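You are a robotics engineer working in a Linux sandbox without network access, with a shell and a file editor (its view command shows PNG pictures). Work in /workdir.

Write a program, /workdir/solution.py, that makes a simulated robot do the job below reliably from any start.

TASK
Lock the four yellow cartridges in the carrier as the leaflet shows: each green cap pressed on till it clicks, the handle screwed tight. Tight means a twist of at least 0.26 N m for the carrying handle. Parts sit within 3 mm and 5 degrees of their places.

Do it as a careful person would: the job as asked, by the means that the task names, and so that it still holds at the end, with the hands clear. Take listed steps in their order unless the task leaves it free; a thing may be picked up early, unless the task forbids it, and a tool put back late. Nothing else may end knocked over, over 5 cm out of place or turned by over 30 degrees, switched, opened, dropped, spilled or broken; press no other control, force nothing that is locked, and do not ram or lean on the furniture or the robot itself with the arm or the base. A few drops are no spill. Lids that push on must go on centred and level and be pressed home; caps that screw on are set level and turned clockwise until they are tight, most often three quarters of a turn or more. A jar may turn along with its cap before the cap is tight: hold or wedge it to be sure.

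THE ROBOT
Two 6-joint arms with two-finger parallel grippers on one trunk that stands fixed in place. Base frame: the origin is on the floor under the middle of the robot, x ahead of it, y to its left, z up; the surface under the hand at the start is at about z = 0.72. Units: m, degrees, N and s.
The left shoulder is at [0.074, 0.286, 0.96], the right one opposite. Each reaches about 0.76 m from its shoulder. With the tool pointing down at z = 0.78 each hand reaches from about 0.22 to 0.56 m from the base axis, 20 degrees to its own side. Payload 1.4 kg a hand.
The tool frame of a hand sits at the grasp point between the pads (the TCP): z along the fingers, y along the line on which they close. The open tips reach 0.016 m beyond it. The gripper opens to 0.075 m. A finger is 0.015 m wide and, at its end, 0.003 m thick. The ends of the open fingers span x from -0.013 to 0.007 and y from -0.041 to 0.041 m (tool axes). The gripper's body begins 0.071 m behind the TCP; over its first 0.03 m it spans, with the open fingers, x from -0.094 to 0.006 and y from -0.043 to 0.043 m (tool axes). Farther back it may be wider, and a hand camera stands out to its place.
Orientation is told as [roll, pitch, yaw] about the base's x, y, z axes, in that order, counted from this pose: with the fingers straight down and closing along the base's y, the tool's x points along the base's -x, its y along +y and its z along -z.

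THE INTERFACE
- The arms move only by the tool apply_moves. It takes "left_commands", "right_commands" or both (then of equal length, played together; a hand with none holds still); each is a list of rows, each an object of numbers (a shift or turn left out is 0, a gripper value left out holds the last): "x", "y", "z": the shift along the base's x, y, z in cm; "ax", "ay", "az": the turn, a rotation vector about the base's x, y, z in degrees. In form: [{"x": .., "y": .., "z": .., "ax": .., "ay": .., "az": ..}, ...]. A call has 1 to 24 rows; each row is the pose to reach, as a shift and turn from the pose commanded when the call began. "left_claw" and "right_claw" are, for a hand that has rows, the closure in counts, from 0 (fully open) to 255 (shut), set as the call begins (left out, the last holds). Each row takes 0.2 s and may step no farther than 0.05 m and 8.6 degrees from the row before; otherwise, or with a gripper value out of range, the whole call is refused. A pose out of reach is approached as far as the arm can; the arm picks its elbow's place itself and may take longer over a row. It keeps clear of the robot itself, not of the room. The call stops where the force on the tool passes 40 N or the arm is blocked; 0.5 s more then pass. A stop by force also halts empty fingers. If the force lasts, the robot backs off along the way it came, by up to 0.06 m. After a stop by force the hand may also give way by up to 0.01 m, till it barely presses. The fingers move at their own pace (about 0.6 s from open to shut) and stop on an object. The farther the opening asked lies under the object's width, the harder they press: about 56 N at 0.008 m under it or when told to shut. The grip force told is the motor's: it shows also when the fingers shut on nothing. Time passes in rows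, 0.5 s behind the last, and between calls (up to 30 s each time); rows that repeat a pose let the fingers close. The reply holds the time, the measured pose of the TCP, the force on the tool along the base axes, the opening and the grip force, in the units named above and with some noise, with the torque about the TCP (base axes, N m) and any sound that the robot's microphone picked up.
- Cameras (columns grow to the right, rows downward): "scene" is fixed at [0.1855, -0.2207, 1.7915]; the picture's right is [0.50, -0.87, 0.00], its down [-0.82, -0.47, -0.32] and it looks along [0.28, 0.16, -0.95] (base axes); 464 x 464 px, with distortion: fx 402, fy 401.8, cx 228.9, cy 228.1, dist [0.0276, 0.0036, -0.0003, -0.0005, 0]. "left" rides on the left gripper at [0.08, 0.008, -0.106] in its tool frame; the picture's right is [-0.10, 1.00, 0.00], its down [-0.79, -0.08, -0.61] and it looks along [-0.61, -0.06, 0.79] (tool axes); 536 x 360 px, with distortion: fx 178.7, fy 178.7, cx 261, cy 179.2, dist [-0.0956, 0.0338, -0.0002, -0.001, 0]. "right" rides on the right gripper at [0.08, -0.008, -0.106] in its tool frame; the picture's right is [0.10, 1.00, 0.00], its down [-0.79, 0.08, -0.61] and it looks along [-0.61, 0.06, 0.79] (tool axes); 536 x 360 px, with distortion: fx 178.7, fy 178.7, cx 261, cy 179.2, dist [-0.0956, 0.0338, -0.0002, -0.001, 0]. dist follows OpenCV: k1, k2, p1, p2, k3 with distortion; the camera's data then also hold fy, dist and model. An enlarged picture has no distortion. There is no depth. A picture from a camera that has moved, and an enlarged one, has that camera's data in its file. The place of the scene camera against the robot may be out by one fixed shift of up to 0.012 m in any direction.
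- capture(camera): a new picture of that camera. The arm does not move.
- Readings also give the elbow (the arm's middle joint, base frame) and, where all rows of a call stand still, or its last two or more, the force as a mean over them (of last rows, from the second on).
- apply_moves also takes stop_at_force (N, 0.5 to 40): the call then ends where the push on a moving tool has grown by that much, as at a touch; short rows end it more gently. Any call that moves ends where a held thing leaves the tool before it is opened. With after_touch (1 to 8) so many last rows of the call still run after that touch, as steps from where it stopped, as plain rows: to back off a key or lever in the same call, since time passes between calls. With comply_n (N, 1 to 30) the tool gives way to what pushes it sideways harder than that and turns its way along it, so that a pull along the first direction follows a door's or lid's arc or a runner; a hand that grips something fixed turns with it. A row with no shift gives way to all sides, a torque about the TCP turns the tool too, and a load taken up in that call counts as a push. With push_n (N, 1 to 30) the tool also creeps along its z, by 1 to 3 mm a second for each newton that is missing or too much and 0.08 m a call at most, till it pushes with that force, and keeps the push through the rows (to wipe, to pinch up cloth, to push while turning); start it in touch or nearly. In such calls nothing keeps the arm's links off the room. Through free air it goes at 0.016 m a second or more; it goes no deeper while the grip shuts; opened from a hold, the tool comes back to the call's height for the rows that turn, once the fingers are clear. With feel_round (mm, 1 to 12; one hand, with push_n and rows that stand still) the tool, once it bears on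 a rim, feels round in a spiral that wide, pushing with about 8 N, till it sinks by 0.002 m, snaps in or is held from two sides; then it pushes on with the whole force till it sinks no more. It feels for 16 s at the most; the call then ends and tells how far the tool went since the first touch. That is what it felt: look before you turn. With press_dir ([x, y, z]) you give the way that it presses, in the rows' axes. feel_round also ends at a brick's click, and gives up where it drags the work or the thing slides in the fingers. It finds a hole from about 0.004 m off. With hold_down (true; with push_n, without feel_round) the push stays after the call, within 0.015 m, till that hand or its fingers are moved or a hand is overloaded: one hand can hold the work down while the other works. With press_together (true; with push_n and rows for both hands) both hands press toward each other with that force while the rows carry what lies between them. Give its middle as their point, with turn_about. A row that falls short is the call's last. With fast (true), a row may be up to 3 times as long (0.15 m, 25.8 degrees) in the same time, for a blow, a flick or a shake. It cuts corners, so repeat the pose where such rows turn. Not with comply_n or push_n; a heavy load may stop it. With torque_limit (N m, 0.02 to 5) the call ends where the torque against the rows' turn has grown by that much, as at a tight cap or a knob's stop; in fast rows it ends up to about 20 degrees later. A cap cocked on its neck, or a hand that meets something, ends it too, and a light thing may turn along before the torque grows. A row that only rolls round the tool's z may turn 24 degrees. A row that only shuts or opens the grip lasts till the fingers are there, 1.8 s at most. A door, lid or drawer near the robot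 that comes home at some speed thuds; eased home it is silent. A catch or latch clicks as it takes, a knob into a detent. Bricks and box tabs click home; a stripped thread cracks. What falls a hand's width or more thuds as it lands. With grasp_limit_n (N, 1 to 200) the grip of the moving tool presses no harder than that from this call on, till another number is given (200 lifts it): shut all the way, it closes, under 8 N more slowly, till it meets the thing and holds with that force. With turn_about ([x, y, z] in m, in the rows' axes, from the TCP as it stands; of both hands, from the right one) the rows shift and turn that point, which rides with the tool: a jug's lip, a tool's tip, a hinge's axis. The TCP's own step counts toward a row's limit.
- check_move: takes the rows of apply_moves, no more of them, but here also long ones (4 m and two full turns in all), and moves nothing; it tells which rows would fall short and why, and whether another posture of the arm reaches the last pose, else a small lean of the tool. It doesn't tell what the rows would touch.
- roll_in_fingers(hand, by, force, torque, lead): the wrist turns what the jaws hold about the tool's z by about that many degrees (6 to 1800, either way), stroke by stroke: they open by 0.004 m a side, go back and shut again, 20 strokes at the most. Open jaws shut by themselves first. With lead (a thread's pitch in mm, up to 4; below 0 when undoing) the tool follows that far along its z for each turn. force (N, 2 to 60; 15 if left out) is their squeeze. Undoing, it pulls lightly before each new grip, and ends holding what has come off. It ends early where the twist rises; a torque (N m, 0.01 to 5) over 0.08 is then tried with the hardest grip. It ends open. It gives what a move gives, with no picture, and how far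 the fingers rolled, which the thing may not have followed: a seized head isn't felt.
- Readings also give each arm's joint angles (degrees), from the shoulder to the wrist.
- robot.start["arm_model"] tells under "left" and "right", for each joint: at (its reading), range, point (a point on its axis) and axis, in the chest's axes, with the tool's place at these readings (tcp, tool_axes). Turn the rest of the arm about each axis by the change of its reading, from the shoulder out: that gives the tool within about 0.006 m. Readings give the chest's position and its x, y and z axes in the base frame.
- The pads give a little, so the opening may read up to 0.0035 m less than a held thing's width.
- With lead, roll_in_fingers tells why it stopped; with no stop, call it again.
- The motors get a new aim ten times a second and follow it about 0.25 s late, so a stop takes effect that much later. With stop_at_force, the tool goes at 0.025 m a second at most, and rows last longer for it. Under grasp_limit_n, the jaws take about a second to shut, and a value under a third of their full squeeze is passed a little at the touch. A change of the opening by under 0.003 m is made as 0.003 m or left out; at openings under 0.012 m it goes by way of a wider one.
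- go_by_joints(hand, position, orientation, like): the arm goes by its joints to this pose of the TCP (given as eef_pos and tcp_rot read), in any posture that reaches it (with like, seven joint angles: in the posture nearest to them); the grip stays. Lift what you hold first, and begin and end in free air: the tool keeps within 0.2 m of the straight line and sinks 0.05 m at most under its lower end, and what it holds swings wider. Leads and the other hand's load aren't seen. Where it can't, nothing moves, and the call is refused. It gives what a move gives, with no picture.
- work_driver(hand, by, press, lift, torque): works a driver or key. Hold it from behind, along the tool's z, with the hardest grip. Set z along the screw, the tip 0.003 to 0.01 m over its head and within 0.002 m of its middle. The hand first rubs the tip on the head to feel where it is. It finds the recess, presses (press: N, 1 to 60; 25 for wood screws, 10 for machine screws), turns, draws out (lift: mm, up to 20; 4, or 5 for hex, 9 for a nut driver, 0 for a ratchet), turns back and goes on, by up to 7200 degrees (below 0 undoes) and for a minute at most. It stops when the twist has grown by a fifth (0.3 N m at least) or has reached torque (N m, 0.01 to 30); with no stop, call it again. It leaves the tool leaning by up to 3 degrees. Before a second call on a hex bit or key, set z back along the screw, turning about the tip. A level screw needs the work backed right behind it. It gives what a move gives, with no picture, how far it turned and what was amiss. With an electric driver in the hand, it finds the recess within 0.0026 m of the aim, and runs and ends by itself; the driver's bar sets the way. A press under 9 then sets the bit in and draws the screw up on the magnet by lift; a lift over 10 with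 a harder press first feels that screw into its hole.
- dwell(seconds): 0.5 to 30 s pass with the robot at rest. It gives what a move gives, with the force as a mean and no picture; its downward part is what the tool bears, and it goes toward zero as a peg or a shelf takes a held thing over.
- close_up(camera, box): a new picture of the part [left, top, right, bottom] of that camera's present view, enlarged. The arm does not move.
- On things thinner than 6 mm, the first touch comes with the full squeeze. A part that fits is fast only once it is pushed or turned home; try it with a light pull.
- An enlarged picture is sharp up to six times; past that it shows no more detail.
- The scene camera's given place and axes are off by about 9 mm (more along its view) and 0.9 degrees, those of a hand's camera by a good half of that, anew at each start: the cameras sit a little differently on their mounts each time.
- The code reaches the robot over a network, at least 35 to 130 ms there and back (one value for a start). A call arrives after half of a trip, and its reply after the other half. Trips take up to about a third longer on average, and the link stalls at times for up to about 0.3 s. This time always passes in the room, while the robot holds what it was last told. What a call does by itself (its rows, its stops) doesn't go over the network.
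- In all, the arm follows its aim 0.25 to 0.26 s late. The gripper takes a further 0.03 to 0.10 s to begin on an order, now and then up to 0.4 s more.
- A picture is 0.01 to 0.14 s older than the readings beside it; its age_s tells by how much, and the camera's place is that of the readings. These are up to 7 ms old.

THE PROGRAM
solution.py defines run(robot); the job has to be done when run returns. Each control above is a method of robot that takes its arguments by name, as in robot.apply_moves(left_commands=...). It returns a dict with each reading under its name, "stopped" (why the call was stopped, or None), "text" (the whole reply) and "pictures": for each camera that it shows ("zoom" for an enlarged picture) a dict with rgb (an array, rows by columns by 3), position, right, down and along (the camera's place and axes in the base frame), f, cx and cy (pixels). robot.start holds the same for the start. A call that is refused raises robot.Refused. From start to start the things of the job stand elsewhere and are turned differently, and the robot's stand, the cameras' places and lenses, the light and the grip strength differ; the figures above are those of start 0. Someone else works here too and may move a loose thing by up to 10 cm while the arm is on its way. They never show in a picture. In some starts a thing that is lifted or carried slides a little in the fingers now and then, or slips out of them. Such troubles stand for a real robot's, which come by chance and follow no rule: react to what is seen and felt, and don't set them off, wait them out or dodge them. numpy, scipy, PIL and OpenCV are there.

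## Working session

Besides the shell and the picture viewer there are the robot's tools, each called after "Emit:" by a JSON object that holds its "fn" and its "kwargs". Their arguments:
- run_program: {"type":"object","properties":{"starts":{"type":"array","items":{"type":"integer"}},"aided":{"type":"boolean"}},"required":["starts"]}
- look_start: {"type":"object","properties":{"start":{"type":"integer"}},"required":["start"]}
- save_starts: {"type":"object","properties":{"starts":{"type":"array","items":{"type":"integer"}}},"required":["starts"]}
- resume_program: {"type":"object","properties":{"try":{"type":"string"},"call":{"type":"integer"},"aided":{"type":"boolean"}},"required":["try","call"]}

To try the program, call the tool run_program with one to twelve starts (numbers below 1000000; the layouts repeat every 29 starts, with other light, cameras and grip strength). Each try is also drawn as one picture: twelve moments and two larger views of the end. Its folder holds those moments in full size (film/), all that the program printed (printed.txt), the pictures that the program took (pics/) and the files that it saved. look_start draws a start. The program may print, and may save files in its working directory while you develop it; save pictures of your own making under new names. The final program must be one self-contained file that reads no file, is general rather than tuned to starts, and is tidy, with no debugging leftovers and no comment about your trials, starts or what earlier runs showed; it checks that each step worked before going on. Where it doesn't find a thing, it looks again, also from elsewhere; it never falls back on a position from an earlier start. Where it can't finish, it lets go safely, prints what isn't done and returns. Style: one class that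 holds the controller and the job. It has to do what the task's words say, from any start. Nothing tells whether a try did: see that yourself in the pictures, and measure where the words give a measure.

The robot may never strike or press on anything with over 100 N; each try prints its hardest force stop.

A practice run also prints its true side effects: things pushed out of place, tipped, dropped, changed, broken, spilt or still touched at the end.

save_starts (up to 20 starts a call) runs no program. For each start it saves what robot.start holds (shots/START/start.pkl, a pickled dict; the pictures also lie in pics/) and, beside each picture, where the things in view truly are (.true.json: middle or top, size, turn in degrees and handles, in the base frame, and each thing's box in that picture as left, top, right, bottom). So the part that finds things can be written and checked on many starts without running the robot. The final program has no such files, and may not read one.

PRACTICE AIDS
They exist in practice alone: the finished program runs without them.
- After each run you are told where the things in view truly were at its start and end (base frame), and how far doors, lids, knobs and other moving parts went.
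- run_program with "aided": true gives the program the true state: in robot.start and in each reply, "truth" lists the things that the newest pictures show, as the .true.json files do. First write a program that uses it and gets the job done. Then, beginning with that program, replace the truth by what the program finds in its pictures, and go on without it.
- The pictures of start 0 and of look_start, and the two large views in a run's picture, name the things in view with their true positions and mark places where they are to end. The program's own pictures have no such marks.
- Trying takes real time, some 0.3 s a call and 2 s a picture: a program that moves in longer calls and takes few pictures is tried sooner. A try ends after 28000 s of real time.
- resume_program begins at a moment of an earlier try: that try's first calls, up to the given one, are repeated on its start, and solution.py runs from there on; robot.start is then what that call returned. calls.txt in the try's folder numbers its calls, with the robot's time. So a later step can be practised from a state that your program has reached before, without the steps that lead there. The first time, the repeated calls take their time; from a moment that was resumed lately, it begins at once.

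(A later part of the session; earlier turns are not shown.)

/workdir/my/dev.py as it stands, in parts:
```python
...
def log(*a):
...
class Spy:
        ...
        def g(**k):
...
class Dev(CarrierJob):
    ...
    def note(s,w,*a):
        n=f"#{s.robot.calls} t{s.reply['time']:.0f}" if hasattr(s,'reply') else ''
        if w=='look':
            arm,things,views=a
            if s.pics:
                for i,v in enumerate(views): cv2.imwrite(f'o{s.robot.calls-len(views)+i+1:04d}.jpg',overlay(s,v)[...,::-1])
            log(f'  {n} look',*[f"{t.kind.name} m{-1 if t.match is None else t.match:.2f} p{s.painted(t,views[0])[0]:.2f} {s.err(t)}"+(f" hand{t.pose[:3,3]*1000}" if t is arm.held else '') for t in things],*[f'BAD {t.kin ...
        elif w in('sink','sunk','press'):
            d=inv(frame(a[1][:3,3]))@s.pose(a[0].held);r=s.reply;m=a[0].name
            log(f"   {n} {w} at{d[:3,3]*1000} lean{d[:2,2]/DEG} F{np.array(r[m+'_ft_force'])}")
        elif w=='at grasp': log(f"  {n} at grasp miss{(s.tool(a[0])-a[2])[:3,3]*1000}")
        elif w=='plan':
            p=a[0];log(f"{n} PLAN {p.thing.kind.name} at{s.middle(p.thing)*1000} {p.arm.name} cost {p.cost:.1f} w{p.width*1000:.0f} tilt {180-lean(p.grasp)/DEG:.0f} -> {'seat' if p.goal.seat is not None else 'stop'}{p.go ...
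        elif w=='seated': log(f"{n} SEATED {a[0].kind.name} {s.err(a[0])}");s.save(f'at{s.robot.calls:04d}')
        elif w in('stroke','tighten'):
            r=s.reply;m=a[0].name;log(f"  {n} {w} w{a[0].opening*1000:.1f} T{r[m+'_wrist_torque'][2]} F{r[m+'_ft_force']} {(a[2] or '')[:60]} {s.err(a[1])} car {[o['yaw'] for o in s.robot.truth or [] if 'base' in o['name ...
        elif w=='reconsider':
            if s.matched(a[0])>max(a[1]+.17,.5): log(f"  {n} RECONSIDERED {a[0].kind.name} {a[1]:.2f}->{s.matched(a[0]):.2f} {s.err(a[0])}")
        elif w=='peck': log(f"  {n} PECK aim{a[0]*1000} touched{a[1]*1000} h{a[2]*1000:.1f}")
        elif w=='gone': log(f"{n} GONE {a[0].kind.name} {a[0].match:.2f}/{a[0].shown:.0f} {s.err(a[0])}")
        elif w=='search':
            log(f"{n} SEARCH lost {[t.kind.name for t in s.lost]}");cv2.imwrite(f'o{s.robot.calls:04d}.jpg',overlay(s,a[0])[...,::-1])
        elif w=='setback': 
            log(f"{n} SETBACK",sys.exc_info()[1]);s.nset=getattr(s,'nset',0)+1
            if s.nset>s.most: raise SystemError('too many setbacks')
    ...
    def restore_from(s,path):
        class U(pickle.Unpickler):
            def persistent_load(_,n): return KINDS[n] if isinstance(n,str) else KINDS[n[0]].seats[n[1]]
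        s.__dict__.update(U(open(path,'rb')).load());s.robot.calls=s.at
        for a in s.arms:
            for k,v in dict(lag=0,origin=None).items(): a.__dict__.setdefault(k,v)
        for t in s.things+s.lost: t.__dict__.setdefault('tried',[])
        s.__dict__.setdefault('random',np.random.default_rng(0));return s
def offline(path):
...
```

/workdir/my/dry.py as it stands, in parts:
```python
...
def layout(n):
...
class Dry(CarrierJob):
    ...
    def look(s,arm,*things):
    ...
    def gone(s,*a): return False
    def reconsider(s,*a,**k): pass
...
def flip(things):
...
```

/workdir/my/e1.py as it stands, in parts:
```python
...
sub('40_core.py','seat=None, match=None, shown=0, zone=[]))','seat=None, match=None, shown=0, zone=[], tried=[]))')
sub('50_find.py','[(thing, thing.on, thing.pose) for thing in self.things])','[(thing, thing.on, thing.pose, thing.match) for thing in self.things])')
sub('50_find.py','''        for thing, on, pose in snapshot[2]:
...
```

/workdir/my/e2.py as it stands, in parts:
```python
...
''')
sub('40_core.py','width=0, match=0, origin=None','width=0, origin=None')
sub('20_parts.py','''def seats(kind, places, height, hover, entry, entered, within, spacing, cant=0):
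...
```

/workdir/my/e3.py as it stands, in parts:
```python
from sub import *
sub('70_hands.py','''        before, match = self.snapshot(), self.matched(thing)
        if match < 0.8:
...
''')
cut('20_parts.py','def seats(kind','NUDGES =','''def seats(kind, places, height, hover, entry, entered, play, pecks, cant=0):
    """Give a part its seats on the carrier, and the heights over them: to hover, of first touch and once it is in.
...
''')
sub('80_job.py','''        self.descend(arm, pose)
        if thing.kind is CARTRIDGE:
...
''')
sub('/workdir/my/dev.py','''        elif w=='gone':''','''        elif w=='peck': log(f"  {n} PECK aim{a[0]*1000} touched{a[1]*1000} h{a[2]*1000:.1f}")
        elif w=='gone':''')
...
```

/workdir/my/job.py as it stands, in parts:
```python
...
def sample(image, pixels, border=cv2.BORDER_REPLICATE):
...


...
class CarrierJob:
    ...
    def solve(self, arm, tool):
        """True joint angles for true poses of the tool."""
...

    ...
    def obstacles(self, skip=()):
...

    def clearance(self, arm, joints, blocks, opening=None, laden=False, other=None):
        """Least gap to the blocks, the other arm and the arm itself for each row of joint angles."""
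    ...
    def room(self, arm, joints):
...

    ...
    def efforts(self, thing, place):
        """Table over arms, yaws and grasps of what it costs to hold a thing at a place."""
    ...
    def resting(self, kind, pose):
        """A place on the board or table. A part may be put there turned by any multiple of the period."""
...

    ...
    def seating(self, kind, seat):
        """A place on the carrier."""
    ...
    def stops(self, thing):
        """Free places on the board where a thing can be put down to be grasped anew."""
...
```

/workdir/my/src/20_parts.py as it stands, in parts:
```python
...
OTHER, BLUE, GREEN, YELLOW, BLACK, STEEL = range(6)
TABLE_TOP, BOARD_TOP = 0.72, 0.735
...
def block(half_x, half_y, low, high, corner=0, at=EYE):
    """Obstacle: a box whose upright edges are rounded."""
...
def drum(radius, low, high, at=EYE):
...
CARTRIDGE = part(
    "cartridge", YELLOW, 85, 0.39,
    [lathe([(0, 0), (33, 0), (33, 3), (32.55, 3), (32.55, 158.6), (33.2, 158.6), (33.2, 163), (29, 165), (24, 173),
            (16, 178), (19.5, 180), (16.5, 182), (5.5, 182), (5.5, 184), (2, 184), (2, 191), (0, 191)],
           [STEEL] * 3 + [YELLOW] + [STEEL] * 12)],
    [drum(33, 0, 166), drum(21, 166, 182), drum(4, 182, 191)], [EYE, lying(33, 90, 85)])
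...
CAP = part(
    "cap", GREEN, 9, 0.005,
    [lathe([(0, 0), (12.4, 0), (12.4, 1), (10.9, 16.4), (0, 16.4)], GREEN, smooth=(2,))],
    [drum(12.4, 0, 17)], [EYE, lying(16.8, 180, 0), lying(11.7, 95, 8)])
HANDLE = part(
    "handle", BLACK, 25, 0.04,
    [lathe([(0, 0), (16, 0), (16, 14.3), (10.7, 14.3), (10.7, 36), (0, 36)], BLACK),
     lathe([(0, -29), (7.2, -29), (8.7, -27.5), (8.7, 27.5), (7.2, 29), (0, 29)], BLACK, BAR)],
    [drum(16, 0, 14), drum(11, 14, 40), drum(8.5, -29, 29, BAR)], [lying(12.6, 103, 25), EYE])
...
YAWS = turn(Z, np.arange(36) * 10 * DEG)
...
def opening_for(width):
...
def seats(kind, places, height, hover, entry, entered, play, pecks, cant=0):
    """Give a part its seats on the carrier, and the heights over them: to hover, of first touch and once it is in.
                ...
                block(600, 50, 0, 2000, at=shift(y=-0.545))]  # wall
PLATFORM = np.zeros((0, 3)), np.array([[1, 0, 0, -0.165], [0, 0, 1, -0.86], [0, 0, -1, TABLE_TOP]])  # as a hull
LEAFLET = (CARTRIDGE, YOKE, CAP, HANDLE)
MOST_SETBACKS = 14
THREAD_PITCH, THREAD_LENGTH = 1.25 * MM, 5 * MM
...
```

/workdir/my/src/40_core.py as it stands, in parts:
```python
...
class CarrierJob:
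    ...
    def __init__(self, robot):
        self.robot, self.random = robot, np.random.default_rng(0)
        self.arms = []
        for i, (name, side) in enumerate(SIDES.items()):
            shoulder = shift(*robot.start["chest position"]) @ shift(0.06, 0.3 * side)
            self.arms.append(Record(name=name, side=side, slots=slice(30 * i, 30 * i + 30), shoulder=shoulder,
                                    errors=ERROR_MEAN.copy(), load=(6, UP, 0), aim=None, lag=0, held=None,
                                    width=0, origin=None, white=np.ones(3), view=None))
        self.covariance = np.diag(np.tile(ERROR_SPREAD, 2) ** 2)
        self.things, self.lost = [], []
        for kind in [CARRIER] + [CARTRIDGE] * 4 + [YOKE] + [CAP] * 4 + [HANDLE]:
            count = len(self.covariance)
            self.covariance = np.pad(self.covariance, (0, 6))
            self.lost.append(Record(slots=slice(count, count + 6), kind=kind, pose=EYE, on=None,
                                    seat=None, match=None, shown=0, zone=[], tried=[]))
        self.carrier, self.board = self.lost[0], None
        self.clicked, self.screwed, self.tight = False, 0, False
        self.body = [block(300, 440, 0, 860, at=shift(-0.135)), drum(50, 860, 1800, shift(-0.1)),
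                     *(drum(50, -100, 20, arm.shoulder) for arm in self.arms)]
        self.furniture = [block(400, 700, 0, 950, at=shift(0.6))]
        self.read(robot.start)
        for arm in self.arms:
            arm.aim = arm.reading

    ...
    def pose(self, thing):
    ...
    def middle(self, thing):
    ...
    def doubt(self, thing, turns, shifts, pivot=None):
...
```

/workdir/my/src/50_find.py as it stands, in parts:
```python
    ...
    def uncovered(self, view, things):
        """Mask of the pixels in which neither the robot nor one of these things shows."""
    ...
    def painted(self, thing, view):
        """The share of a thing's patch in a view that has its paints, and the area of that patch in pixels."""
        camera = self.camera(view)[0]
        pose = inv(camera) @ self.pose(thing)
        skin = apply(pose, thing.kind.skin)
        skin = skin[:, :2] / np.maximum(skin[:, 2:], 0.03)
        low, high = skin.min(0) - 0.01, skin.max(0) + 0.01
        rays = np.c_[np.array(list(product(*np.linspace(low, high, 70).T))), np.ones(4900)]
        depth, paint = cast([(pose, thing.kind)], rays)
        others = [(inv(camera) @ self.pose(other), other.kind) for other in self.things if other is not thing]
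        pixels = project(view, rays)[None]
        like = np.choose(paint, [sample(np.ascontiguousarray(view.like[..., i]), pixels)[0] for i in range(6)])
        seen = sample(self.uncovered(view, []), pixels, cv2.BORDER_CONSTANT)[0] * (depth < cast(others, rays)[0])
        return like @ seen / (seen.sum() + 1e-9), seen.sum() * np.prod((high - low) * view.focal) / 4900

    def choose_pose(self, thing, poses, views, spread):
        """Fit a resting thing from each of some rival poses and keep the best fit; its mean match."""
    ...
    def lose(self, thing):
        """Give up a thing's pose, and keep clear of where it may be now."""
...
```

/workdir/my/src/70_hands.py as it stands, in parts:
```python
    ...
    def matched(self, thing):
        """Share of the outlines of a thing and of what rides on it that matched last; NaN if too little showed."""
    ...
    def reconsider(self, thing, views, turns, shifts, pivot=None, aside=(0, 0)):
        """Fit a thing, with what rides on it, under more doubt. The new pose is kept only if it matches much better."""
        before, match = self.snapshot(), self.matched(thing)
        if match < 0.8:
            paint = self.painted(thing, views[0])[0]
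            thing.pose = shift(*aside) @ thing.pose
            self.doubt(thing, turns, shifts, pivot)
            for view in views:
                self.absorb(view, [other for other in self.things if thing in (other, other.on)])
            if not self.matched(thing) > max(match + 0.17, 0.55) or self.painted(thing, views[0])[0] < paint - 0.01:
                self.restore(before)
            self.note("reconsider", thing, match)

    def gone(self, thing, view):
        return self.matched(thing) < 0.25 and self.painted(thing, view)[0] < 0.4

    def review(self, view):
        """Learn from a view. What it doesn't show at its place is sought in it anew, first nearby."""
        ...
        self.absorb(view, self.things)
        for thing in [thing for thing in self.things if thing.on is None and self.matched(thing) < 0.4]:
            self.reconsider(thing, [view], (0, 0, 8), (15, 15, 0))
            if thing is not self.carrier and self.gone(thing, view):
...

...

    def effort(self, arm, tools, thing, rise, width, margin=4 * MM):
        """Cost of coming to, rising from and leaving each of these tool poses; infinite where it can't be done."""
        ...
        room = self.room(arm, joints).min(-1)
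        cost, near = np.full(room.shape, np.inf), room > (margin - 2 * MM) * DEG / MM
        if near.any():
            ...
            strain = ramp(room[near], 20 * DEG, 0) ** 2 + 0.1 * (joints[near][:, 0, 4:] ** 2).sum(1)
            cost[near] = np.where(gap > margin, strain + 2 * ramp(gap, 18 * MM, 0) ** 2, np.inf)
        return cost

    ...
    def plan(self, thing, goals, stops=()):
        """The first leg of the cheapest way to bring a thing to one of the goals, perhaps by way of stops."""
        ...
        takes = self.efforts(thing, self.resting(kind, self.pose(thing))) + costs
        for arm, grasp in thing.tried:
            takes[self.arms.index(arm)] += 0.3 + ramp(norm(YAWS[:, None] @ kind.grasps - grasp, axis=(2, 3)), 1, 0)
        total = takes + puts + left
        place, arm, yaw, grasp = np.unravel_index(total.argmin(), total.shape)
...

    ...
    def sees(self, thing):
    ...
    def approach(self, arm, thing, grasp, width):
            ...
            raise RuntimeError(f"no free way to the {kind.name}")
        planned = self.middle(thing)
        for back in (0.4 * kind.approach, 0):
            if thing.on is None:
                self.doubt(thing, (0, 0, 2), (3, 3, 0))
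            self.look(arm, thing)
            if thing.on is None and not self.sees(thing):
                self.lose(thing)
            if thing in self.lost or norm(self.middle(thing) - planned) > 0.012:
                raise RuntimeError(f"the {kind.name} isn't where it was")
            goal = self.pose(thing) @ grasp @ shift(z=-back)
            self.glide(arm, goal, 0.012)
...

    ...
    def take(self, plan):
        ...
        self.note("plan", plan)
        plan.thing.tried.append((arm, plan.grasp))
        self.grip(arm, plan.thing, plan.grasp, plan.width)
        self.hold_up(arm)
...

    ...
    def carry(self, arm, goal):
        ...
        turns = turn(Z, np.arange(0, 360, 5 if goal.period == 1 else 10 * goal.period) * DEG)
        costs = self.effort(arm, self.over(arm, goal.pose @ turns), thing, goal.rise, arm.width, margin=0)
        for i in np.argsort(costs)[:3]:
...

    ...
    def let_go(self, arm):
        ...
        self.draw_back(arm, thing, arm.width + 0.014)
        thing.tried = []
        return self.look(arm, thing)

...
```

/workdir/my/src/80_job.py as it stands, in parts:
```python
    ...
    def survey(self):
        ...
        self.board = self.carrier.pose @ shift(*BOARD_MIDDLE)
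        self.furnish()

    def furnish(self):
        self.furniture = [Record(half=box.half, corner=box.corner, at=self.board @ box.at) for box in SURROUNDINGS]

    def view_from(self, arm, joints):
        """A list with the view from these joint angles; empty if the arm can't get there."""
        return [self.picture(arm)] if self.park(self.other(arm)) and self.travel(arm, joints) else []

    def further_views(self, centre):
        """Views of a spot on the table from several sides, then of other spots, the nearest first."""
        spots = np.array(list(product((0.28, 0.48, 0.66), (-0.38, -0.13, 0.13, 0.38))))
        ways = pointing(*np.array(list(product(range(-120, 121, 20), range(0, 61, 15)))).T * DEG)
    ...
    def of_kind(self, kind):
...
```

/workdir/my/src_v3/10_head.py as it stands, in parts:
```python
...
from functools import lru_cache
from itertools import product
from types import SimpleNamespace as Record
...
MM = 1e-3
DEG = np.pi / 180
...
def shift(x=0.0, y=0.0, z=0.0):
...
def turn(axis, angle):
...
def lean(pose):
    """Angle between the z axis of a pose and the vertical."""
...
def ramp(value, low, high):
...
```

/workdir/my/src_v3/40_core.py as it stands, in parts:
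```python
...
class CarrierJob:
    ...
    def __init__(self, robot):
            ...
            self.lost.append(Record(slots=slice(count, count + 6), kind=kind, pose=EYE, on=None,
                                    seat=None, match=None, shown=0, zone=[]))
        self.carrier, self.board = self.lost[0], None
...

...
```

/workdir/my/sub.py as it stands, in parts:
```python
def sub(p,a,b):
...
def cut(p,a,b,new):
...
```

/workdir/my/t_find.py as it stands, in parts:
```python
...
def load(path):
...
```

View /workdir/my/a.png

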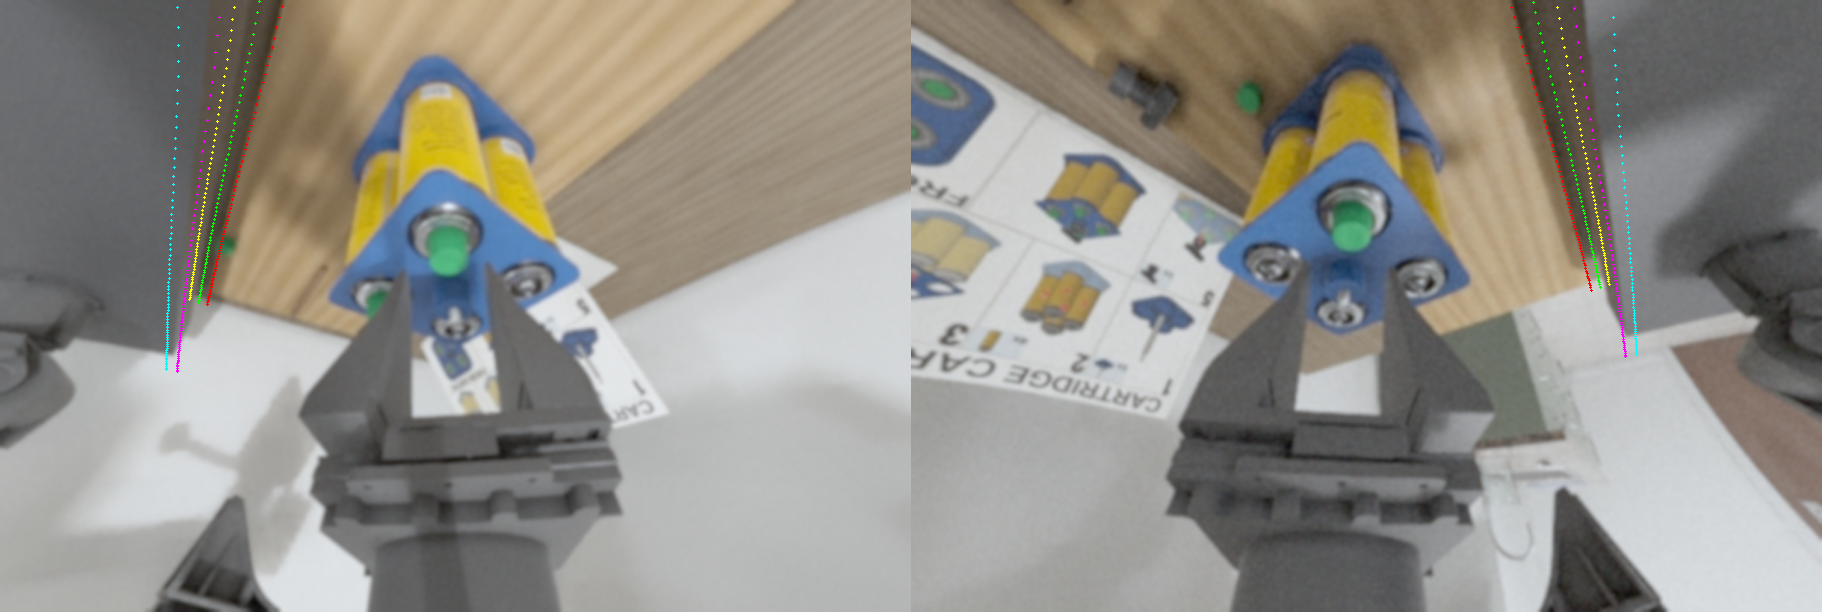

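```bash
cd /workdir/my; cat > e4.py <<'EOF'
from sub import *
sub('20_parts.py','[0, 0, -1, TABLE_TOP]])  # as a hull','[0, 0, -1, 0.83]])  # as a hull')
sub('40_core.py','''        self.body = [block(300, 440, 0, 860, at=shift(-0.135)), drum(50, 860, 1800, shift(-0.1)),
                     *(drum''','''        self.body = [block(300, 440, 805, 860, at=shift(-0.135)), block(300, 440, 0, 805, at=shift(-0.17)),
                     drum(50, 860, 1800, shift(-0.1)), *(drum''')
sub('40_core.py',', zone=[], tried=[]))',', zone=[]))')
sub('40_core.py','self.things, self.lost = [], []','self.things, self.lost, self.tried = [], [], []')
sub('50_find.py','        thing.tried = []\n','')
sub('50_find.py','''        seen = sample(self.uncovered(view, []),''','''        like = np.maximum(like, 0.5 * (paint == STEEL))  # steel may mirror any colour
        seen = sample(self.uncovered(view, []),''')
sub('50_find.py','return like @ seen / (seen.sum() + 1e-9), seen','return (like @ seen + 0.5) / (seen.sum() + 1), seen')
sub('70_hands.py','''        if match < 0.8:
''','''        if match < (0.45 if thing.kind in SMALL else 0.8):
''')
sub('70_hands.py','self.painted(thing, view)[0] < 0.4\n','self.painted(thing, view)[0] < 0.3\n')
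sub('70_hands.py','''        for thing in [thing for thing in self.things if thing.on is None and self.matched(thing) < 0.4]:
''','''        large = [thing for thing in self.things if thing.on is None and thing.kind not in SMALL]
        for thing in [thing for thing in large if self.matched(thing) < 0.4]:
''')
sub('20_parts.py','MOST_SETBACKS =','SMALL = (CAP, HANDLE)  # their outlines tell little unless they are seen from close by\nMOST_SETBACKS =')
sub('70_hands.py','def effort(self, arm, tools, thing, rise, width, margin=4 * MM):','def effort(self, arm, tools, thing, rise, width):')
sub('70_hands.py','room > (margin - 2 * MM) * DEG / MM','room > -DEG')
sub('70_hands.py','''            cost[near] = np.where(gap > margin, strain + 2 * ramp(gap, 18 * MM, 0) ** 2, np.inf)
''','''            risk = 2 * ramp(gap, 18 * MM, 0) ** 2 + 12 * (ramp(gap, 4 * MM, -MM) + ramp(room[near], 2 * DEG, -DEG))
            cost[near] = np.where(gap > -MM, strain + risk, np.inf)
''')
sub('70_hands.py','goal.rise, arm.width, margin=0)','goal.rise, arm.width)')
cut('70_hands.py','        for arm, grasp in thing.tried:','        total = takes','''        for arm, tool in self.tried:
            unlike = norm((self.pose(thing) @ YAWS[:, None] @ kind.grasps - tool) * [1, 1, 1, 10], axis=(2, 3))
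            takes[self.arms.index(arm)] += 1.5 * ramp(unlike, 1.2, 0)
''')
sub('70_hands.py','''        plan.thing.tried.append((arm, plan.grasp))
''','''        self.tried.append((arm, self.pose(plan.thing) @ plan.grasp))
''')
sub('70_hands.py','        thing.tried = []\n','        self.tried = []\n')
cut('70_hands.py','        planned = self.middle(thing)','            if thing in self.lost or norm','''        planned = self.middle(thing)
        for back in (0.4 * kind.approach, 0):
            if thing.on is None:
                self.doubt(thing, (0, 0, 2), (3, 3, 0))
            views = self.look(arm, thing)
            if thing.on is None and thing in self.things:
                self.reconsider(thing, views, (0, 0, 8), (12, 12, 0))
                if self.gone(thing, views[0]) or back and len(self.tried) < 3 and not self.sees(thing):
                    self.lose(thing)
''')
sub('80_job.py','''        self.furnish()

''','''        self.furnish()
        for thing in self.of_kind(CARTRIDGE):
            if lean(thing.pose) > 45 * DEG:
                self.tell_ends(thing)

    def tell_ends(self, thing):
        """Look from close by which end of a lying cartridge is its top."""
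        views = list(islice(self.further_views(self.middle(thing)[:2]), 2))
        reverse = shift(z=80.8 * MM) @ turn(X, np.pi) @ shift(z=-80.8 * MM)  # about the middle of its yellow
        self.choose_pose(thing, [thing.pose, thing.pose @ reverse], views, 8)

''')
sub('10_head.py','import product','import islice, product')
sub('/workdir/my/dev.py',"        for t in s.things+s.lost: t.__dict__.setdefault('tried',[])\n","        s.__dict__.setdefault('tried',[])\n")
sub('/workdir/my/dev.py','''        elif w=='gone':''','''        elif w=='rivals':
            if len(a[1])>1: log(f"  {n} rivals {a[0].kind.name}",[f'm{t.match:.2f} f{t.fill:.0f} ax{p[:2,2].round(1)}' for p,t in zip(a[1],a[2])])
        elif w=='gone':''')
EOF
python3 e4.py && python3 build.py; timeout 550 python3 dry.py 8 13 15 12f
```

```text
1772 lines
8 car:l0.1/20 car:l0.3/40 car:l0.2/30 car:l1.2/10 yok:r0.9/25 cap:l1.6/15 cap:r1.7/15 cap:r2.8/35 cap:r3.3/25 han:r3.8/80 r50 ok 26s routes fail [1, 0, 0] 7s
13 car:r0.3/40 car:l0.4/40 car:l0.1/30 car:l1.9/60 yok:r1.0/30 cap:r1.8/15 cap:r2.0/20 cap:l2.1/20 cap:r2.3/30 [no handle can be grasped] [no handle can be grasped] [no handle can be grasped] ['1 x handle not fitted', 'handle not tight'] 29s routes fail [0, 0, 0] 2s
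15 cap:r2.5/35>0 car:r0.7/60 car:l1.0/50 car:l0.1/30 car:l1.6/60 yok:r1.2/45 cap:r2.0/25 cap:l2.1/20 cap:l2.5/35 [no cap can be grasped] [no cap can be grasped] [no cap can be grasped] ['1 x cap not fitted', '1 x handle not fitted', 'handle not tight'] 62s routes fail [0, 0, 0] 2s
12f car:l0.3/40 car:r0.5/40 car:r0.1/30 car:l0.8/40 yok:r0.9/25 cap:r1.7/15 cap:l1.8/15 cap:r1.9/20 cap:r2.3/30 [no handle can be grasped] [no handle can be grasped] [no handle can be grasped] ['1 x handle not fitted', 'handle not tight'] 25s routes fail [0, 0, 0] 2s
```

```bash
cd /workdir/my; cat > t_w3.py <<'EOF'
from dry import *
def why(J,t,n=5):
    kind=t.kind;print(kind.name,'at',J.middle(t)*1000,'axis',t.pose[:3,2].round(2).tolist(),'carrier',J.carrier.pose[:3,3]*1000)
    tools=(J.pose(t)@YAWS[:,None]@kind.grasps)[kind.yaws]
    for arm in J.arms:
        T=tools.reshape(-1,4,4);W=np.tile(kind.widths,len(tools));back=kind.approach
        st=np.stack([T,LIFT@T,T@shift(z=-.4*back),T@shift(z=-back)],1);q=J.solve(arm,st);room=J.room(arm,q).min(1)
        ok=np.flatnonzero((room>-12*DEG)&(T[:,2,2]<.2))
        if not len(ok): print(arm.name,'no reach',room.max()/DEG);continue
        B=J.obstacles([t]);g=np.zeros((len(ok),len(B)))
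        for w in set(W[ok]):
            m=W[ok]==w;g[m]=np.array([(J.clearance(arm,q[ok[m]].reshape(-1,6),[b],opening_for(w),other=PARKED).reshape(-1,4)-np.array([0,2,2,5])*MM).min(1) for b in B]).T
        for k in np.argsort(-np.minimum(g.min(1)/MM,room[ok]/DEG))[:n]:
            i=ok[k];b=B[g[k].argmin()];print(' ',arm.name,f'w{W[i]*1000:.0f} tilt {180-lean(T[i])/DEG:.0f} head {np.arctan2(T[i,1,2],T[i,0,2])/DEG:.0f} room {room[i]/DEG:.1f} gap {g[k].min()*1000:.1f} box {b.at[:3,3]*1000}',q[i,0]/DEG)
if __name__=='__main__':
    for n,k in (('13',HANDLE),('12f',HANDLE),('15',CAP)):
        L=layout(int(n.rstrip('f')));J=Dry(flip(L) if 'f' in n else L);print(n,[(t.kind.name[:3],(J.middle(t)[:2]*1000).round().tolist()) for t in J.things])
        for t in J.of_kind(k):
            if k is HANDLE or lean(t.pose)>1: why(J,t)
EOF
python3 t_w3.py
```

```text
13 [('car', [447.0, 190.0]), ('car', [345.0, 293.0]), ('car', [295.0, 185.0]), ('car', [370.0, 412.0]), ('yok', [435.0, -315.0]), ('han', [567.0, -30.0]), ('cap', [334.0, -98.0]), ('cap', [532.0, -205.0]), ('cap', [545.0, 91.0]), ('cap', [421.0, -141.0]), ('car', [405.0, 20.0])]
handle at [567.4 -30.  738.7] axis [0.73, -0.05, -0.68] carrier [405.  20. 735.]
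  left w32 tilt 37 head -4 room 23.0 gap -1.1 box [405.  20. 825.] [-37.4  64.8 -29.7  22.8  19.4 -27.8]
  left w32 tilt 27 head -4 room -10.4 gap -4.1 box [ 710.1 -200.   827.7] [-35.7  77.6 -59.1  48.1  13.8 -28.9]
  left w58 tilt 37 head -4 room 12.3 gap -18.8 box [ 710.1 -200.   827.7] [-36.2  72.7 -41.   25.8  18.7 -26.7]
  left w58 tilt 37 head -4 room 11.6 gap -20.5 box [ 710.1 -200.   827.7] [-36.1  73.2 -41.8  26.   18.7 -26.6]
  left w58 tilt 37 head -4 room 9.8 gap -23.0 box [ 710.1 -200.   827.7] [-35.9  74.7 -43.7  26.4  18.6 -26.5]
  right w32 tilt 37 head -4 room 36.4 gap 8.2 box [385.   20.  727.5] [ 33.1  58.1 -16.5  17.4 -21.3  31.1]
  right w32 tilt 27 head -4 room 17.3 gap -4.1 box [ 710.1 -200.   827.7] [ 31.1  65.4 -34.6  36.6 -15.1  32.1]
  right w58 tilt 37 head -4 room 29.0 gap -18.8 box [ 710.1 -200.   827.7] [ 31.6  64.6 -24.5  18.4 -20.5  29.8]
  right w58 tilt 37 head -4 room 28.5 gap -20.5 box [ 710.1 -200.   827.7] [ 31.5  65.  -25.   18.5 -20.5  29.7]
  right w58 tilt 37 head -4 room 27.4 gap -23.0 box [ 710.1 -200.   827.7] [ 31.4  66.1 -26.2  18.6 -20.4  29.5]
12f [('car', [275.0, 126.0]), ('car', [436.0, 385.0]), ('car', [260.0, -30.0]), ('car', [408.0, 143.0]), ('yok', [435.0, -365.0]), ('han', [379.0, -188.0]), ('cap', [498.0, -250.0]), ('cap', [297.0, -150.0]), ('cap', [492.0, -149.0]), ('cap', [545.0, -355.0]), ('car', [405.0, -30.0])]
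handle at [ 379.3 -188.4  747.9] axis [-0.5, 0.84, -0.22] carrier [405. -30. 735.]
  left w32 tilt 33 head -59 room 17.9 gap -11.7 box [260.  -30.  817.5] [-56.7  66.6 -34.5  25.   -1.3   2. ]
  left w58 tilt 23 head -59 room 10.1 gap -19.0 box [260.  -30.  817.5] [-56.7  69.8 -41.9  39.1  -0.9   2.2]
  left w58 tilt 23 head -59 room 11.1 gap -20.4 box [260.  -30.  817.5] [-56.7  68.7 -40.6  39.   -0.9   2.2]
  left w58 tilt 23 head -59 room 11.5 gap -20.9 box [260.  -30.  817.5] [-56.6  68.2 -40.2  39.   -0.9   2.2]
  left w32 tilt 43 head -59 room 39.1 gap -23.2 box [260.  -30.  817.5] [-56.5  59.2 -14.3   2.1  -1.7   1.8]
  right w32 tilt 3 head -59 room 40.6 gap 10.6 box [385.  -30.  727.5] [10.9 34.2 23.1 31.6 -2.8 69.9]
  right w32 tilt 3 head -59 room 17.3 gap 10.5 box [385.  -30.  727.5] [ 25.3  32.   28.6  29.1  -3.  -95.7]
  right w32 tilt 7 head 121 room 10.7 gap 10.4 box [385.  -30.  727.5] [  20.    32.    26.5   32.8    6.9 -101. ]
  right w32 tilt 7 head 121 room 36.1 gap 10.1 box [385.  -30.  727.5] [ 6.4 38.2 18.5 36.2  6.4 65.3]
  right w32 tilt 13 head -59 room 36.3 gap 10.0 box [385.  -30.  727.5] [ 15.9  31.7  26.6  28.2 -12.5  74.5]
15 [('car', [578.0, 160.0]), ('car', [617.0, 277.0]), ('car', [380.0, 174.0]), ('car', [458.0, 278.0]), ('yok', [535.0, -315.0]), ('han', [346.0, -176.0]), ('cap', [410.0, -200.0]), ('cap', [620.0, -68.0]), ('cap', [492.0, 149.0]), ('cap', [697.0, 68.0]), ('car', [505.0, 20.0])]
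cap at [697.  68. 729.] axis [0.0, 0.0, -1.0] carrier [505.  20. 735.]
  left w23 tilt 50 head -21 room 11.4 gap -25.2 box [ 810.1 -200.   827.7] [-19.8  77.7 -42.6   5.   -0.9   0.8]
  left w23 tilt 45 head -21 room -6.1 gap -25.6 box [ 810.1 -200.   827.7] [-19.9  84.5 -60.1  20.6  -0.8   0.8]
  left w23 tilt 55 head -21 room 21.5 gap -25.8 box [578.  160.  817.5] [-19.8  74.7 -32.5  -7.1  -1.    0.7]
  left w23 tilt 55 head -11 room 20.2 gap -28.3 box [ 810.1 -200.   827.7] [-22.   75.2 -33.8  -5.9   9.   -6.3]
  left w23 tilt 50 head -11 room 9.8 gap -28.4 box [ 810.1 -200.   827.7] [-21.7  78.3 -44.2   6.3   8.2  -6.9]
  right w23 tilt 65 head 29 room -8.7 gap -37.7 box [485.   20.  677.5] [ 30.3  92.9 -62.7  -5.2  -1.1   0.5]
  right w23 tilt 70 head 39 room -0.2 gap -51.2 box [485.   20.  677.5] [ 27.7  90.9 -54.2 -16.4  10.6  -3.9]
  right w23 tilt 70 head 29 room 2.4 gap -51.2 box [485.   20.  677.5] [ 30.3  89.8 -51.6 -18.2  -1.2   0.4]
  right w23 tilt 70 head 19 room -1.6 gap -51.2 box [485.   20.  677.5] [ 32.9  91.6 -55.6 -15.4 -13.    4.8]
  right w23 tilt 95 head 39 room -2.4 gap -51.9 box [485.   20.  677.5] [ 27.1 104.6 -56.4 -53.3  11.9   1.1]
```

```bash
cd /workdir/my; python3 - <<'EOF'
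import json,glob,numpy as np
for n in range(20):
    T={}
    for f in glob.glob(f'/workdir/shots/{n}/pics/*.true.json'):
        for o in json.load(open(f))['things']: T[o['name']]=o
    l=T.get('carrier leaflet');b=T['cartridge board']
    print(n,b['centre'][:2],l and ((np.array(l['centre'])-b['centre']).round(3).tolist(),l['yaw'],l['size']))
EOF
cat > t_w4.py <<'EOF'
from t_w3 import *
job.print=lambda *a:None;job.MOST_SETBACKS=0
for n in ('13','12f'):
    L=layout(int(n.rstrip('f')));J=Dry(flip(L) if 'f' in n else L);J.run();t=J.of_kind(HANDLE)[0];why(J,t,2)
    S=J.stops(t);print(len(S),sorted({tuple((s.pose[:2,3]*100).round()) for s in S})[:8]);print('to stops',J.plan(t,S).cost)
    print('seat',(J.efforts(t,J.seating(HANDLE,HANDLE.seats[0]))+HANDLE.costs).min((0,1)))
    print('take',(J.efforts(t,J.resting(HANDLE,t.pose))+HANDLE.costs).min((0,1)))
    print('stop',np.min([(J.efforts(t,s)+HANDLE.costs).min((0,1)) for s in S],0))
    print([(round(w*1000),round(np.arctan2(-g[1,2],-g[2,2])/DEG)) for w,g in zip(HANDLE.widths,HANDLE.grasps)])
EOF
python3 t_w4.py
```

```text
0 [0.435, -0.03] None
1 [0.385, -0.03] None
2 [0.385, -0.08] ([0.293, -0.176, 0.12], -93.0, [0.42, 0.193, 0.265])
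3 [0.335, 0.02] ([0.325, -0.216, 0.12], -87.0, [0.42, 0.193, 0.265])
4 [0.435, 0.02] ([0.325, -0.203, 0.12], -84.0, [0.42, 0.193, 0.265])
5 [0.485, 0.02] None
6 [0.385, -0.03] None
7 [0.435, -0.03] None
8 [0.335, 0.02] ([0.345, -0.191, 0.12], -81.0, [0.42, 0.193, 0.265])
9 [0.385, 0.02] None
10 [0.385, -0.08] ([0.296, -0.25, 0.12], -90.0, [0.42, 0.193, 0.265])
11 [0.435, -0.03] None
12 [0.385, -0.03] None
13 [0.385, 0.02] None
14 [0.335, -0.08] ([0.351, -0.18, 0.12], -101.0, [0.42, 0.193, 0.265])
15 [0.485, 0.02] None
16 [0.435, 0.02] None
17 [0.385, -0.03] None
18 [0.435, -0.03] None
19 [0.435, -0.03] None
handle at [567.4 -30.  738.7] axis [0.73, -0.05, -0.68] carrier [405.  20. 735.]
  left w32 tilt 27 head -4 room -10.4 gap -40.2 box [445.  -20.  825.4] [-35.7  77.6 -59.1  48.1  13.8 -28.9]
  left w58 tilt 37 head -4 room 9.8 gap -42.2 box [445.  -20.  825.4] [-35.9  74.7 -43.7  26.4  18.6 -26.5]
  right w32 tilt 27 head -4 room 17.3 gap -37.8 box [445.  -20.  825.4] [ 31.1  65.4 -34.6  36.6 -15.1  32.1]
  right w58 tilt 37 head -4 room 27.4 gap -40.6 box [445.  -20.  825.4] [ 31.4  66.1 -26.2  18.6 -20.4  29.5]
90 [(np.float64(32.0), np.float64(23.0)), (np.float64(32.0), np.float64(24.0)), (np.float64(32.0), np.float64(25.0)), (np.float64(33.0), np.float64(22.0)), (np.float64(33.0), np.float64(26.0)), (np.float64(34.0), np.float64(22.0)), (np.float64(34.0), np.float64(24.0)), (np.float64(34.0), np.float64(26.0))]
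to stops inf
seat [ inf  inf  inf  inf  inf  inf  inf  inf  inf  inf  inf  1.8  1.6  1.6  1.8  inf  inf  inf  inf  1.4  0.8  0.9  1.   1.1  1.3  1.5  1.7  inf  inf  inf  inf  inf  inf  inf  inf  inf  inf  inf  inf
  inf  inf  inf  inf  inf  inf 11.1  2.2  2.1  2.1  2.4  inf  inf  inf  inf  2.   1.3  1.4  1.5  1.6  1.8  2.   2.2  inf  inf  inf  inf  inf  inf  inf  inf  inf  inf  inf  inf  inf  inf  inf  inf
  inf  inf  7.7  2.4  2.3  2.3  2.6  inf  inf  inf  inf  2.2  1.5  1.6  1.7  1.8  2.   2.2  2.4  inf  inf  inf  inf  inf  inf  inf  inf  inf  inf  inf  inf  inf  inf  inf  inf  inf  inf  inf  inf
  6.3  2.2  2.   1.9  3.2  inf  inf  inf  inf  inf  inf  inf  inf]
take [inf inf inf inf inf inf inf inf inf inf inf inf inf inf inf inf inf inf inf inf inf inf inf inf inf inf inf inf inf inf inf inf inf inf inf inf inf inf inf inf inf inf inf inf inf inf inf inf inf
 inf inf inf inf inf inf inf inf inf inf inf inf inf inf inf inf inf inf inf inf inf inf inf inf inf inf inf inf inf inf inf inf inf inf inf inf inf inf inf inf inf inf inf inf inf inf inf inf inf
 inf inf inf inf inf inf inf inf inf inf inf inf inf inf inf inf inf inf inf inf inf inf inf inf inf inf inf inf inf inf inf inf]
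stop [ inf  inf  inf  inf  inf  inf 15.6 14.  15.1  inf  inf 15.1  2.4  1.1  0.9  0.8  0.7  0.7  0.7  0.7  0.8  0.9  1.   1.4  inf  inf  inf 14.3 14.9 16.3  inf  inf 17.   inf  inf  inf  inf  inf 11.7
  9.2  6.4  3.9  3.5  3.4  4.5  5.5  6.2  2.4  1.6  1.4  1.3  1.2  1.2  1.2  1.2  1.3  1.4  1.5  1.8  9.   7.   4.5  3.5  3.8  4.6  6.3  7.7  8.8 18.   inf  inf  inf  inf  7.8  4.8  4.2  3.8  3.4
  3.3  3.2  3.1  3.   2.4  1.8  1.6  1.5  1.4  1.4  1.4  1.4  1.5  1.6  1.7  2.   4.9  3.4  3.4  3.4  3.7  4.1  4.5  4.9  5.5 15.5  inf  inf  inf 14.3  4.3  3.8  3.3  2.9  2.6  2.4  2.3  2.1  2.
  2.1  inf  inf  2.4  2.5  2.6  2.9  3.2  3.6  3.9  4.3  5.3  inf]
[(58, 170), (58, 160), (58, 150), (58, 140), (58, 130), (58, 120), (58, 110), (58, 100), (58, 90), (58, 80), (58, 70), (58, 60), (58, 50), (58, 40), (58, 30), (58, 20), (58, 10), (58, 0), (58, -10), (58, -20), (58, -30), (58, -40), (58, -50), (58, -60), (58, -70), (58, -80), (58, -90), (58, -100), (58, -110), (58, -120), (58, -130), (58, -140), (58, -150), (58, -160), (58, -170), (58, 170), (58, 160), (58, 150), (58, 140), (58, 130), (58, 120), (58, 110), (58, 100), (58, 90), (58, 80), (58, 70), (58, 60), (58, 50), (58, 40), (58, 30), (58, 20), (58, 10), (58, 0), (58, -10), (58, -20), (58, -30), (58, -40), (58, -50), (58, -60), (58, -70), (58, -80), (58, -90), (58, -100), (58, -110), (58, -120), (58, -130), (58, -140), (58, -150), (58, -160), (58, -170), (58, 170), (58, 160), (58, 150), (58, 140), (58, 130), (58, 120), (58, 110), (58, 100), (58, 90), (58, 80), (58, 70), (58, 60), (58, 50), (58, 40), (58, 30), (58, 20), (58, 10), (58, 0), (58, -10), (58, -20), (58, -30), (58, -40), (58, -50), (58, -60), (58, -70), (58, -80), (58, -90), (58, -100), (58, -110), (58, -120), (58, -130), (58, -140), (58, -150), (58, -160), (58, -170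), (32, 170), (32, 160), (32, 150), (32, 140), (32, 130), (32, 120), (32, 110), (32, 100), (32, 90), (32, 80), (32, 70), (32, 60), (32, 50), (32, 40), (32, 30), (32, -80), (32, -90), (32, -100), (32, -110), (32, -120), (32, -130), (32, -140), (32, -150), (32, -160), (32, -170)]
handle at [ 379.3 -188.4  747.9] axis [-0.5, 0.84, -0.22] carrier [405. -30. 735.]
  left w58 tilt 23 head -59 room 10.1 gap -7.4 box [405. -30. 917.] [-56.7  69.8 -41.9  39.1  -0.9   2.2]
  left w58 tilt 23 head -59 room 11.1 gap -10.3 box [405. -30. 917.] [-56.7  68.7 -40.6  39.   -0.9   2.2]
  right w32 tilt 7 head 121 room 36.1 gap 10.1 box [385.  -30.  727.5] [ 6.4 38.2 18.5 36.2  6.4 65.3]
  right w32 tilt 17 head 121 room 30.1 gap 9.1 box [385.  -30.  727.5] [ 2.5 43.5 12.8 42.  14.9 60.4]
90 [(np.float64(32.0), np.float64(35.0)), (np.float64(32.0), np.float64(36.0)), (np.float64(32.0), np.float64(37.0)), (np.float64(33.0), np.float64(34.0)), (np.float64(33.0), np.float64(38.0)), (np.float64(34.0), np.float64(34.0)), (np.float64(34.0), np.float64(36.0)), (np.float64(34.0), np.float64(38.0))]
to stops inf
seat [ inf  inf  inf  inf  inf  inf  inf  inf  inf  inf  inf  1.7  1.5  1.6  1.8  inf  inf  inf  inf  1.3  0.8  0.9  1.   1.1  1.3  1.5  1.7  inf  inf  inf  inf  inf  inf  inf  inf  inf  inf  inf  inf
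  inf  inf  inf  inf  inf  inf 11.   2.2  2.1  2.2  2.3  inf  inf  inf  inf  1.9  1.3  1.4  1.5  1.6  1.8  2.   2.2  inf  inf  inf  inf  inf  inf  inf  inf  inf  inf  inf  inf  inf  inf  inf  inf
  inf  inf  7.6  2.4  2.3  2.4  2.5  inf  inf  inf  inf  2.1  1.5  1.6  1.7  1.8  2.   2.2  2.4  inf  inf  inf  inf  inf  inf  inf  inf  inf  inf  inf  inf  inf  inf  inf  inf  inf  inf  inf  inf
  6.2  2.3  2.   1.9  3.2  inf  inf  inf  inf  inf  inf  inf  inf]
take [ inf  inf  inf  inf  inf  inf  inf  inf  inf  inf  inf  inf  inf  inf  inf  inf  inf  inf  inf  inf  inf  inf  inf  inf  inf  inf  inf  inf  inf  inf 22.6  inf  inf  inf  inf  inf  inf  inf 15.8
  8.5  5.8  inf  inf  inf  inf  inf  inf  inf  inf  inf  inf  inf  inf  inf  inf  inf  inf  inf  inf  inf  inf  inf  inf  inf  inf 14.9  inf  inf  inf  inf  inf  inf  inf 13.3  4.8  4.3  inf  inf
  inf  inf  inf  inf  inf  inf  inf  inf  inf  inf  inf  inf  inf  inf  inf  inf  inf  inf  inf  inf  inf  inf 13.4  inf  inf  inf  inf  inf  inf  inf  4.6  3.8  3.4  3.  14.2  inf  inf  inf  inf
  inf  inf  inf  inf  inf  inf  3.8  4.3  inf  inf  inf  inf  inf]
stop [ inf  inf  inf  inf  inf  inf 15.6 14.  15.1  inf  inf 15.1  1.5  1.   0.9  0.8  0.7  0.7  0.7  0.7  0.8  0.9  1.   1.2  inf  inf  inf 14.3 14.9 16.3  inf  inf 17.   inf  inf  inf  inf  inf 11.6
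  9.2  6.4  3.9  3.5  3.4  4.5  5.5  6.2  1.9  1.5  1.4  1.3  1.2  1.2  1.2  1.2  1.3  1.4  1.5  1.7  9.   6.9  4.5  3.5  3.8  4.6  6.3  7.7  8.8 17.8  inf  inf  inf  inf  7.7  4.8  4.2  3.8  3.4
  3.3  3.2  3.1  3.   2.   1.8  1.6  1.5  1.4  1.4  1.4  1.4  1.5  1.6  1.7  1.9  4.9  3.4  3.4  3.4  3.7  4.1  4.5  4.9  5.5 15.3  inf  inf  inf  9.3  4.2  3.8  3.3  2.9  2.6  2.4  2.3  2.1  2.
  1.9  inf  inf  2.4  2.5  2.6  2.9  3.2  3.6  4.   4.3  5.2  inf]
[(58, 170), (58, 160), (58, 150), (58, 140), (58, 130), (58, 120), (58, 110), (58, 100), (58, 90), (58, 80), (58, 70), (58, 60), (58, 50), (58, 40), (58, 30), (58, 20), (58, 10), (58, 0), (58, -10), (58, -20), (58, -30), (58, -40), (58, -50), (58, -60), (58, -70), (58, -80), (58, -90), (58, -100), (58, -110), (58, -120), (58, -130), (58, -140), (58, -150), (58, -160), (58, -170), (58, 170), (58, 160), (58, 150), (58, 140), (58, 130), (58, 120), (58, 110), (58, 100), (58, 90), (58, 80), (58, 70), (58, 60), (58, 50), (58, 40), (58, 30), (58, 20), (58, 10), (58, 0), (58, -10), (58, -20), (58, -30), (58, -40), (58, -50), (58, -60), (58, -70), (58, -80), (58, -90), (58, -100), (58, -110), (58, -120), (58, -130), (58, -140), (58, -150), (58, -160), (58, -170), (58, 170), (58, 160), (58, 150), (58, 140), (58, 130), (58, 120), (58, 110), (58, 100), (58, 90), (58, 80), (58, 70), (58, 60), (58, 50), (58, 40), (58, 30), (58, 20), (58, 10), (58, 0), (58, -10), (58, -20), (58, -30), (58, -40), (58, -50), (58, -60), (58, -70), (58, -80), (58, -90), (58, -100), (58, -110), (58, -120), (58, -130), (58, -140), (58, -150), (58, -160), (58, -170), (32, 170), (32, 160), (32, 150), (32, 140), (32, 130), (32, 120), (32, 110), (32, 100), (32, 90), (32, 80), (32, 70), (32, 60), (32, 50), (32, 40), (32, 30), (32, -80), (32, -90), (32, -100), (32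, -110), (32, -120), (32, -130), (32, -140), (32, -150), (32, -160), (32, -170)]
```

```bash
cd /workdir/my; ls ../shots/15/pics; ls -d ../runs/*start15 ../runs/*start13; python3 - <<'EOF'
import cv2,numpy as np
ims=[cv2.resize(cv2.imread(f'/workdir/shots/{n}/pics/000_scene.png'),None,fx=1.8,fy=1.8,interpolation=cv2.INTER_CUBIC) for n in (15,13)]
cv2.imwrite('a.png',np.hstack(ims))
EOF
```

```text
000_left.json
000_left.png
000_left.true.json
000_right.json
000_right.png
000_right.true.json
000_scene.json
000_scene.png
000_scene.true.json
../runs/009_start13
../runs/009_start15
```

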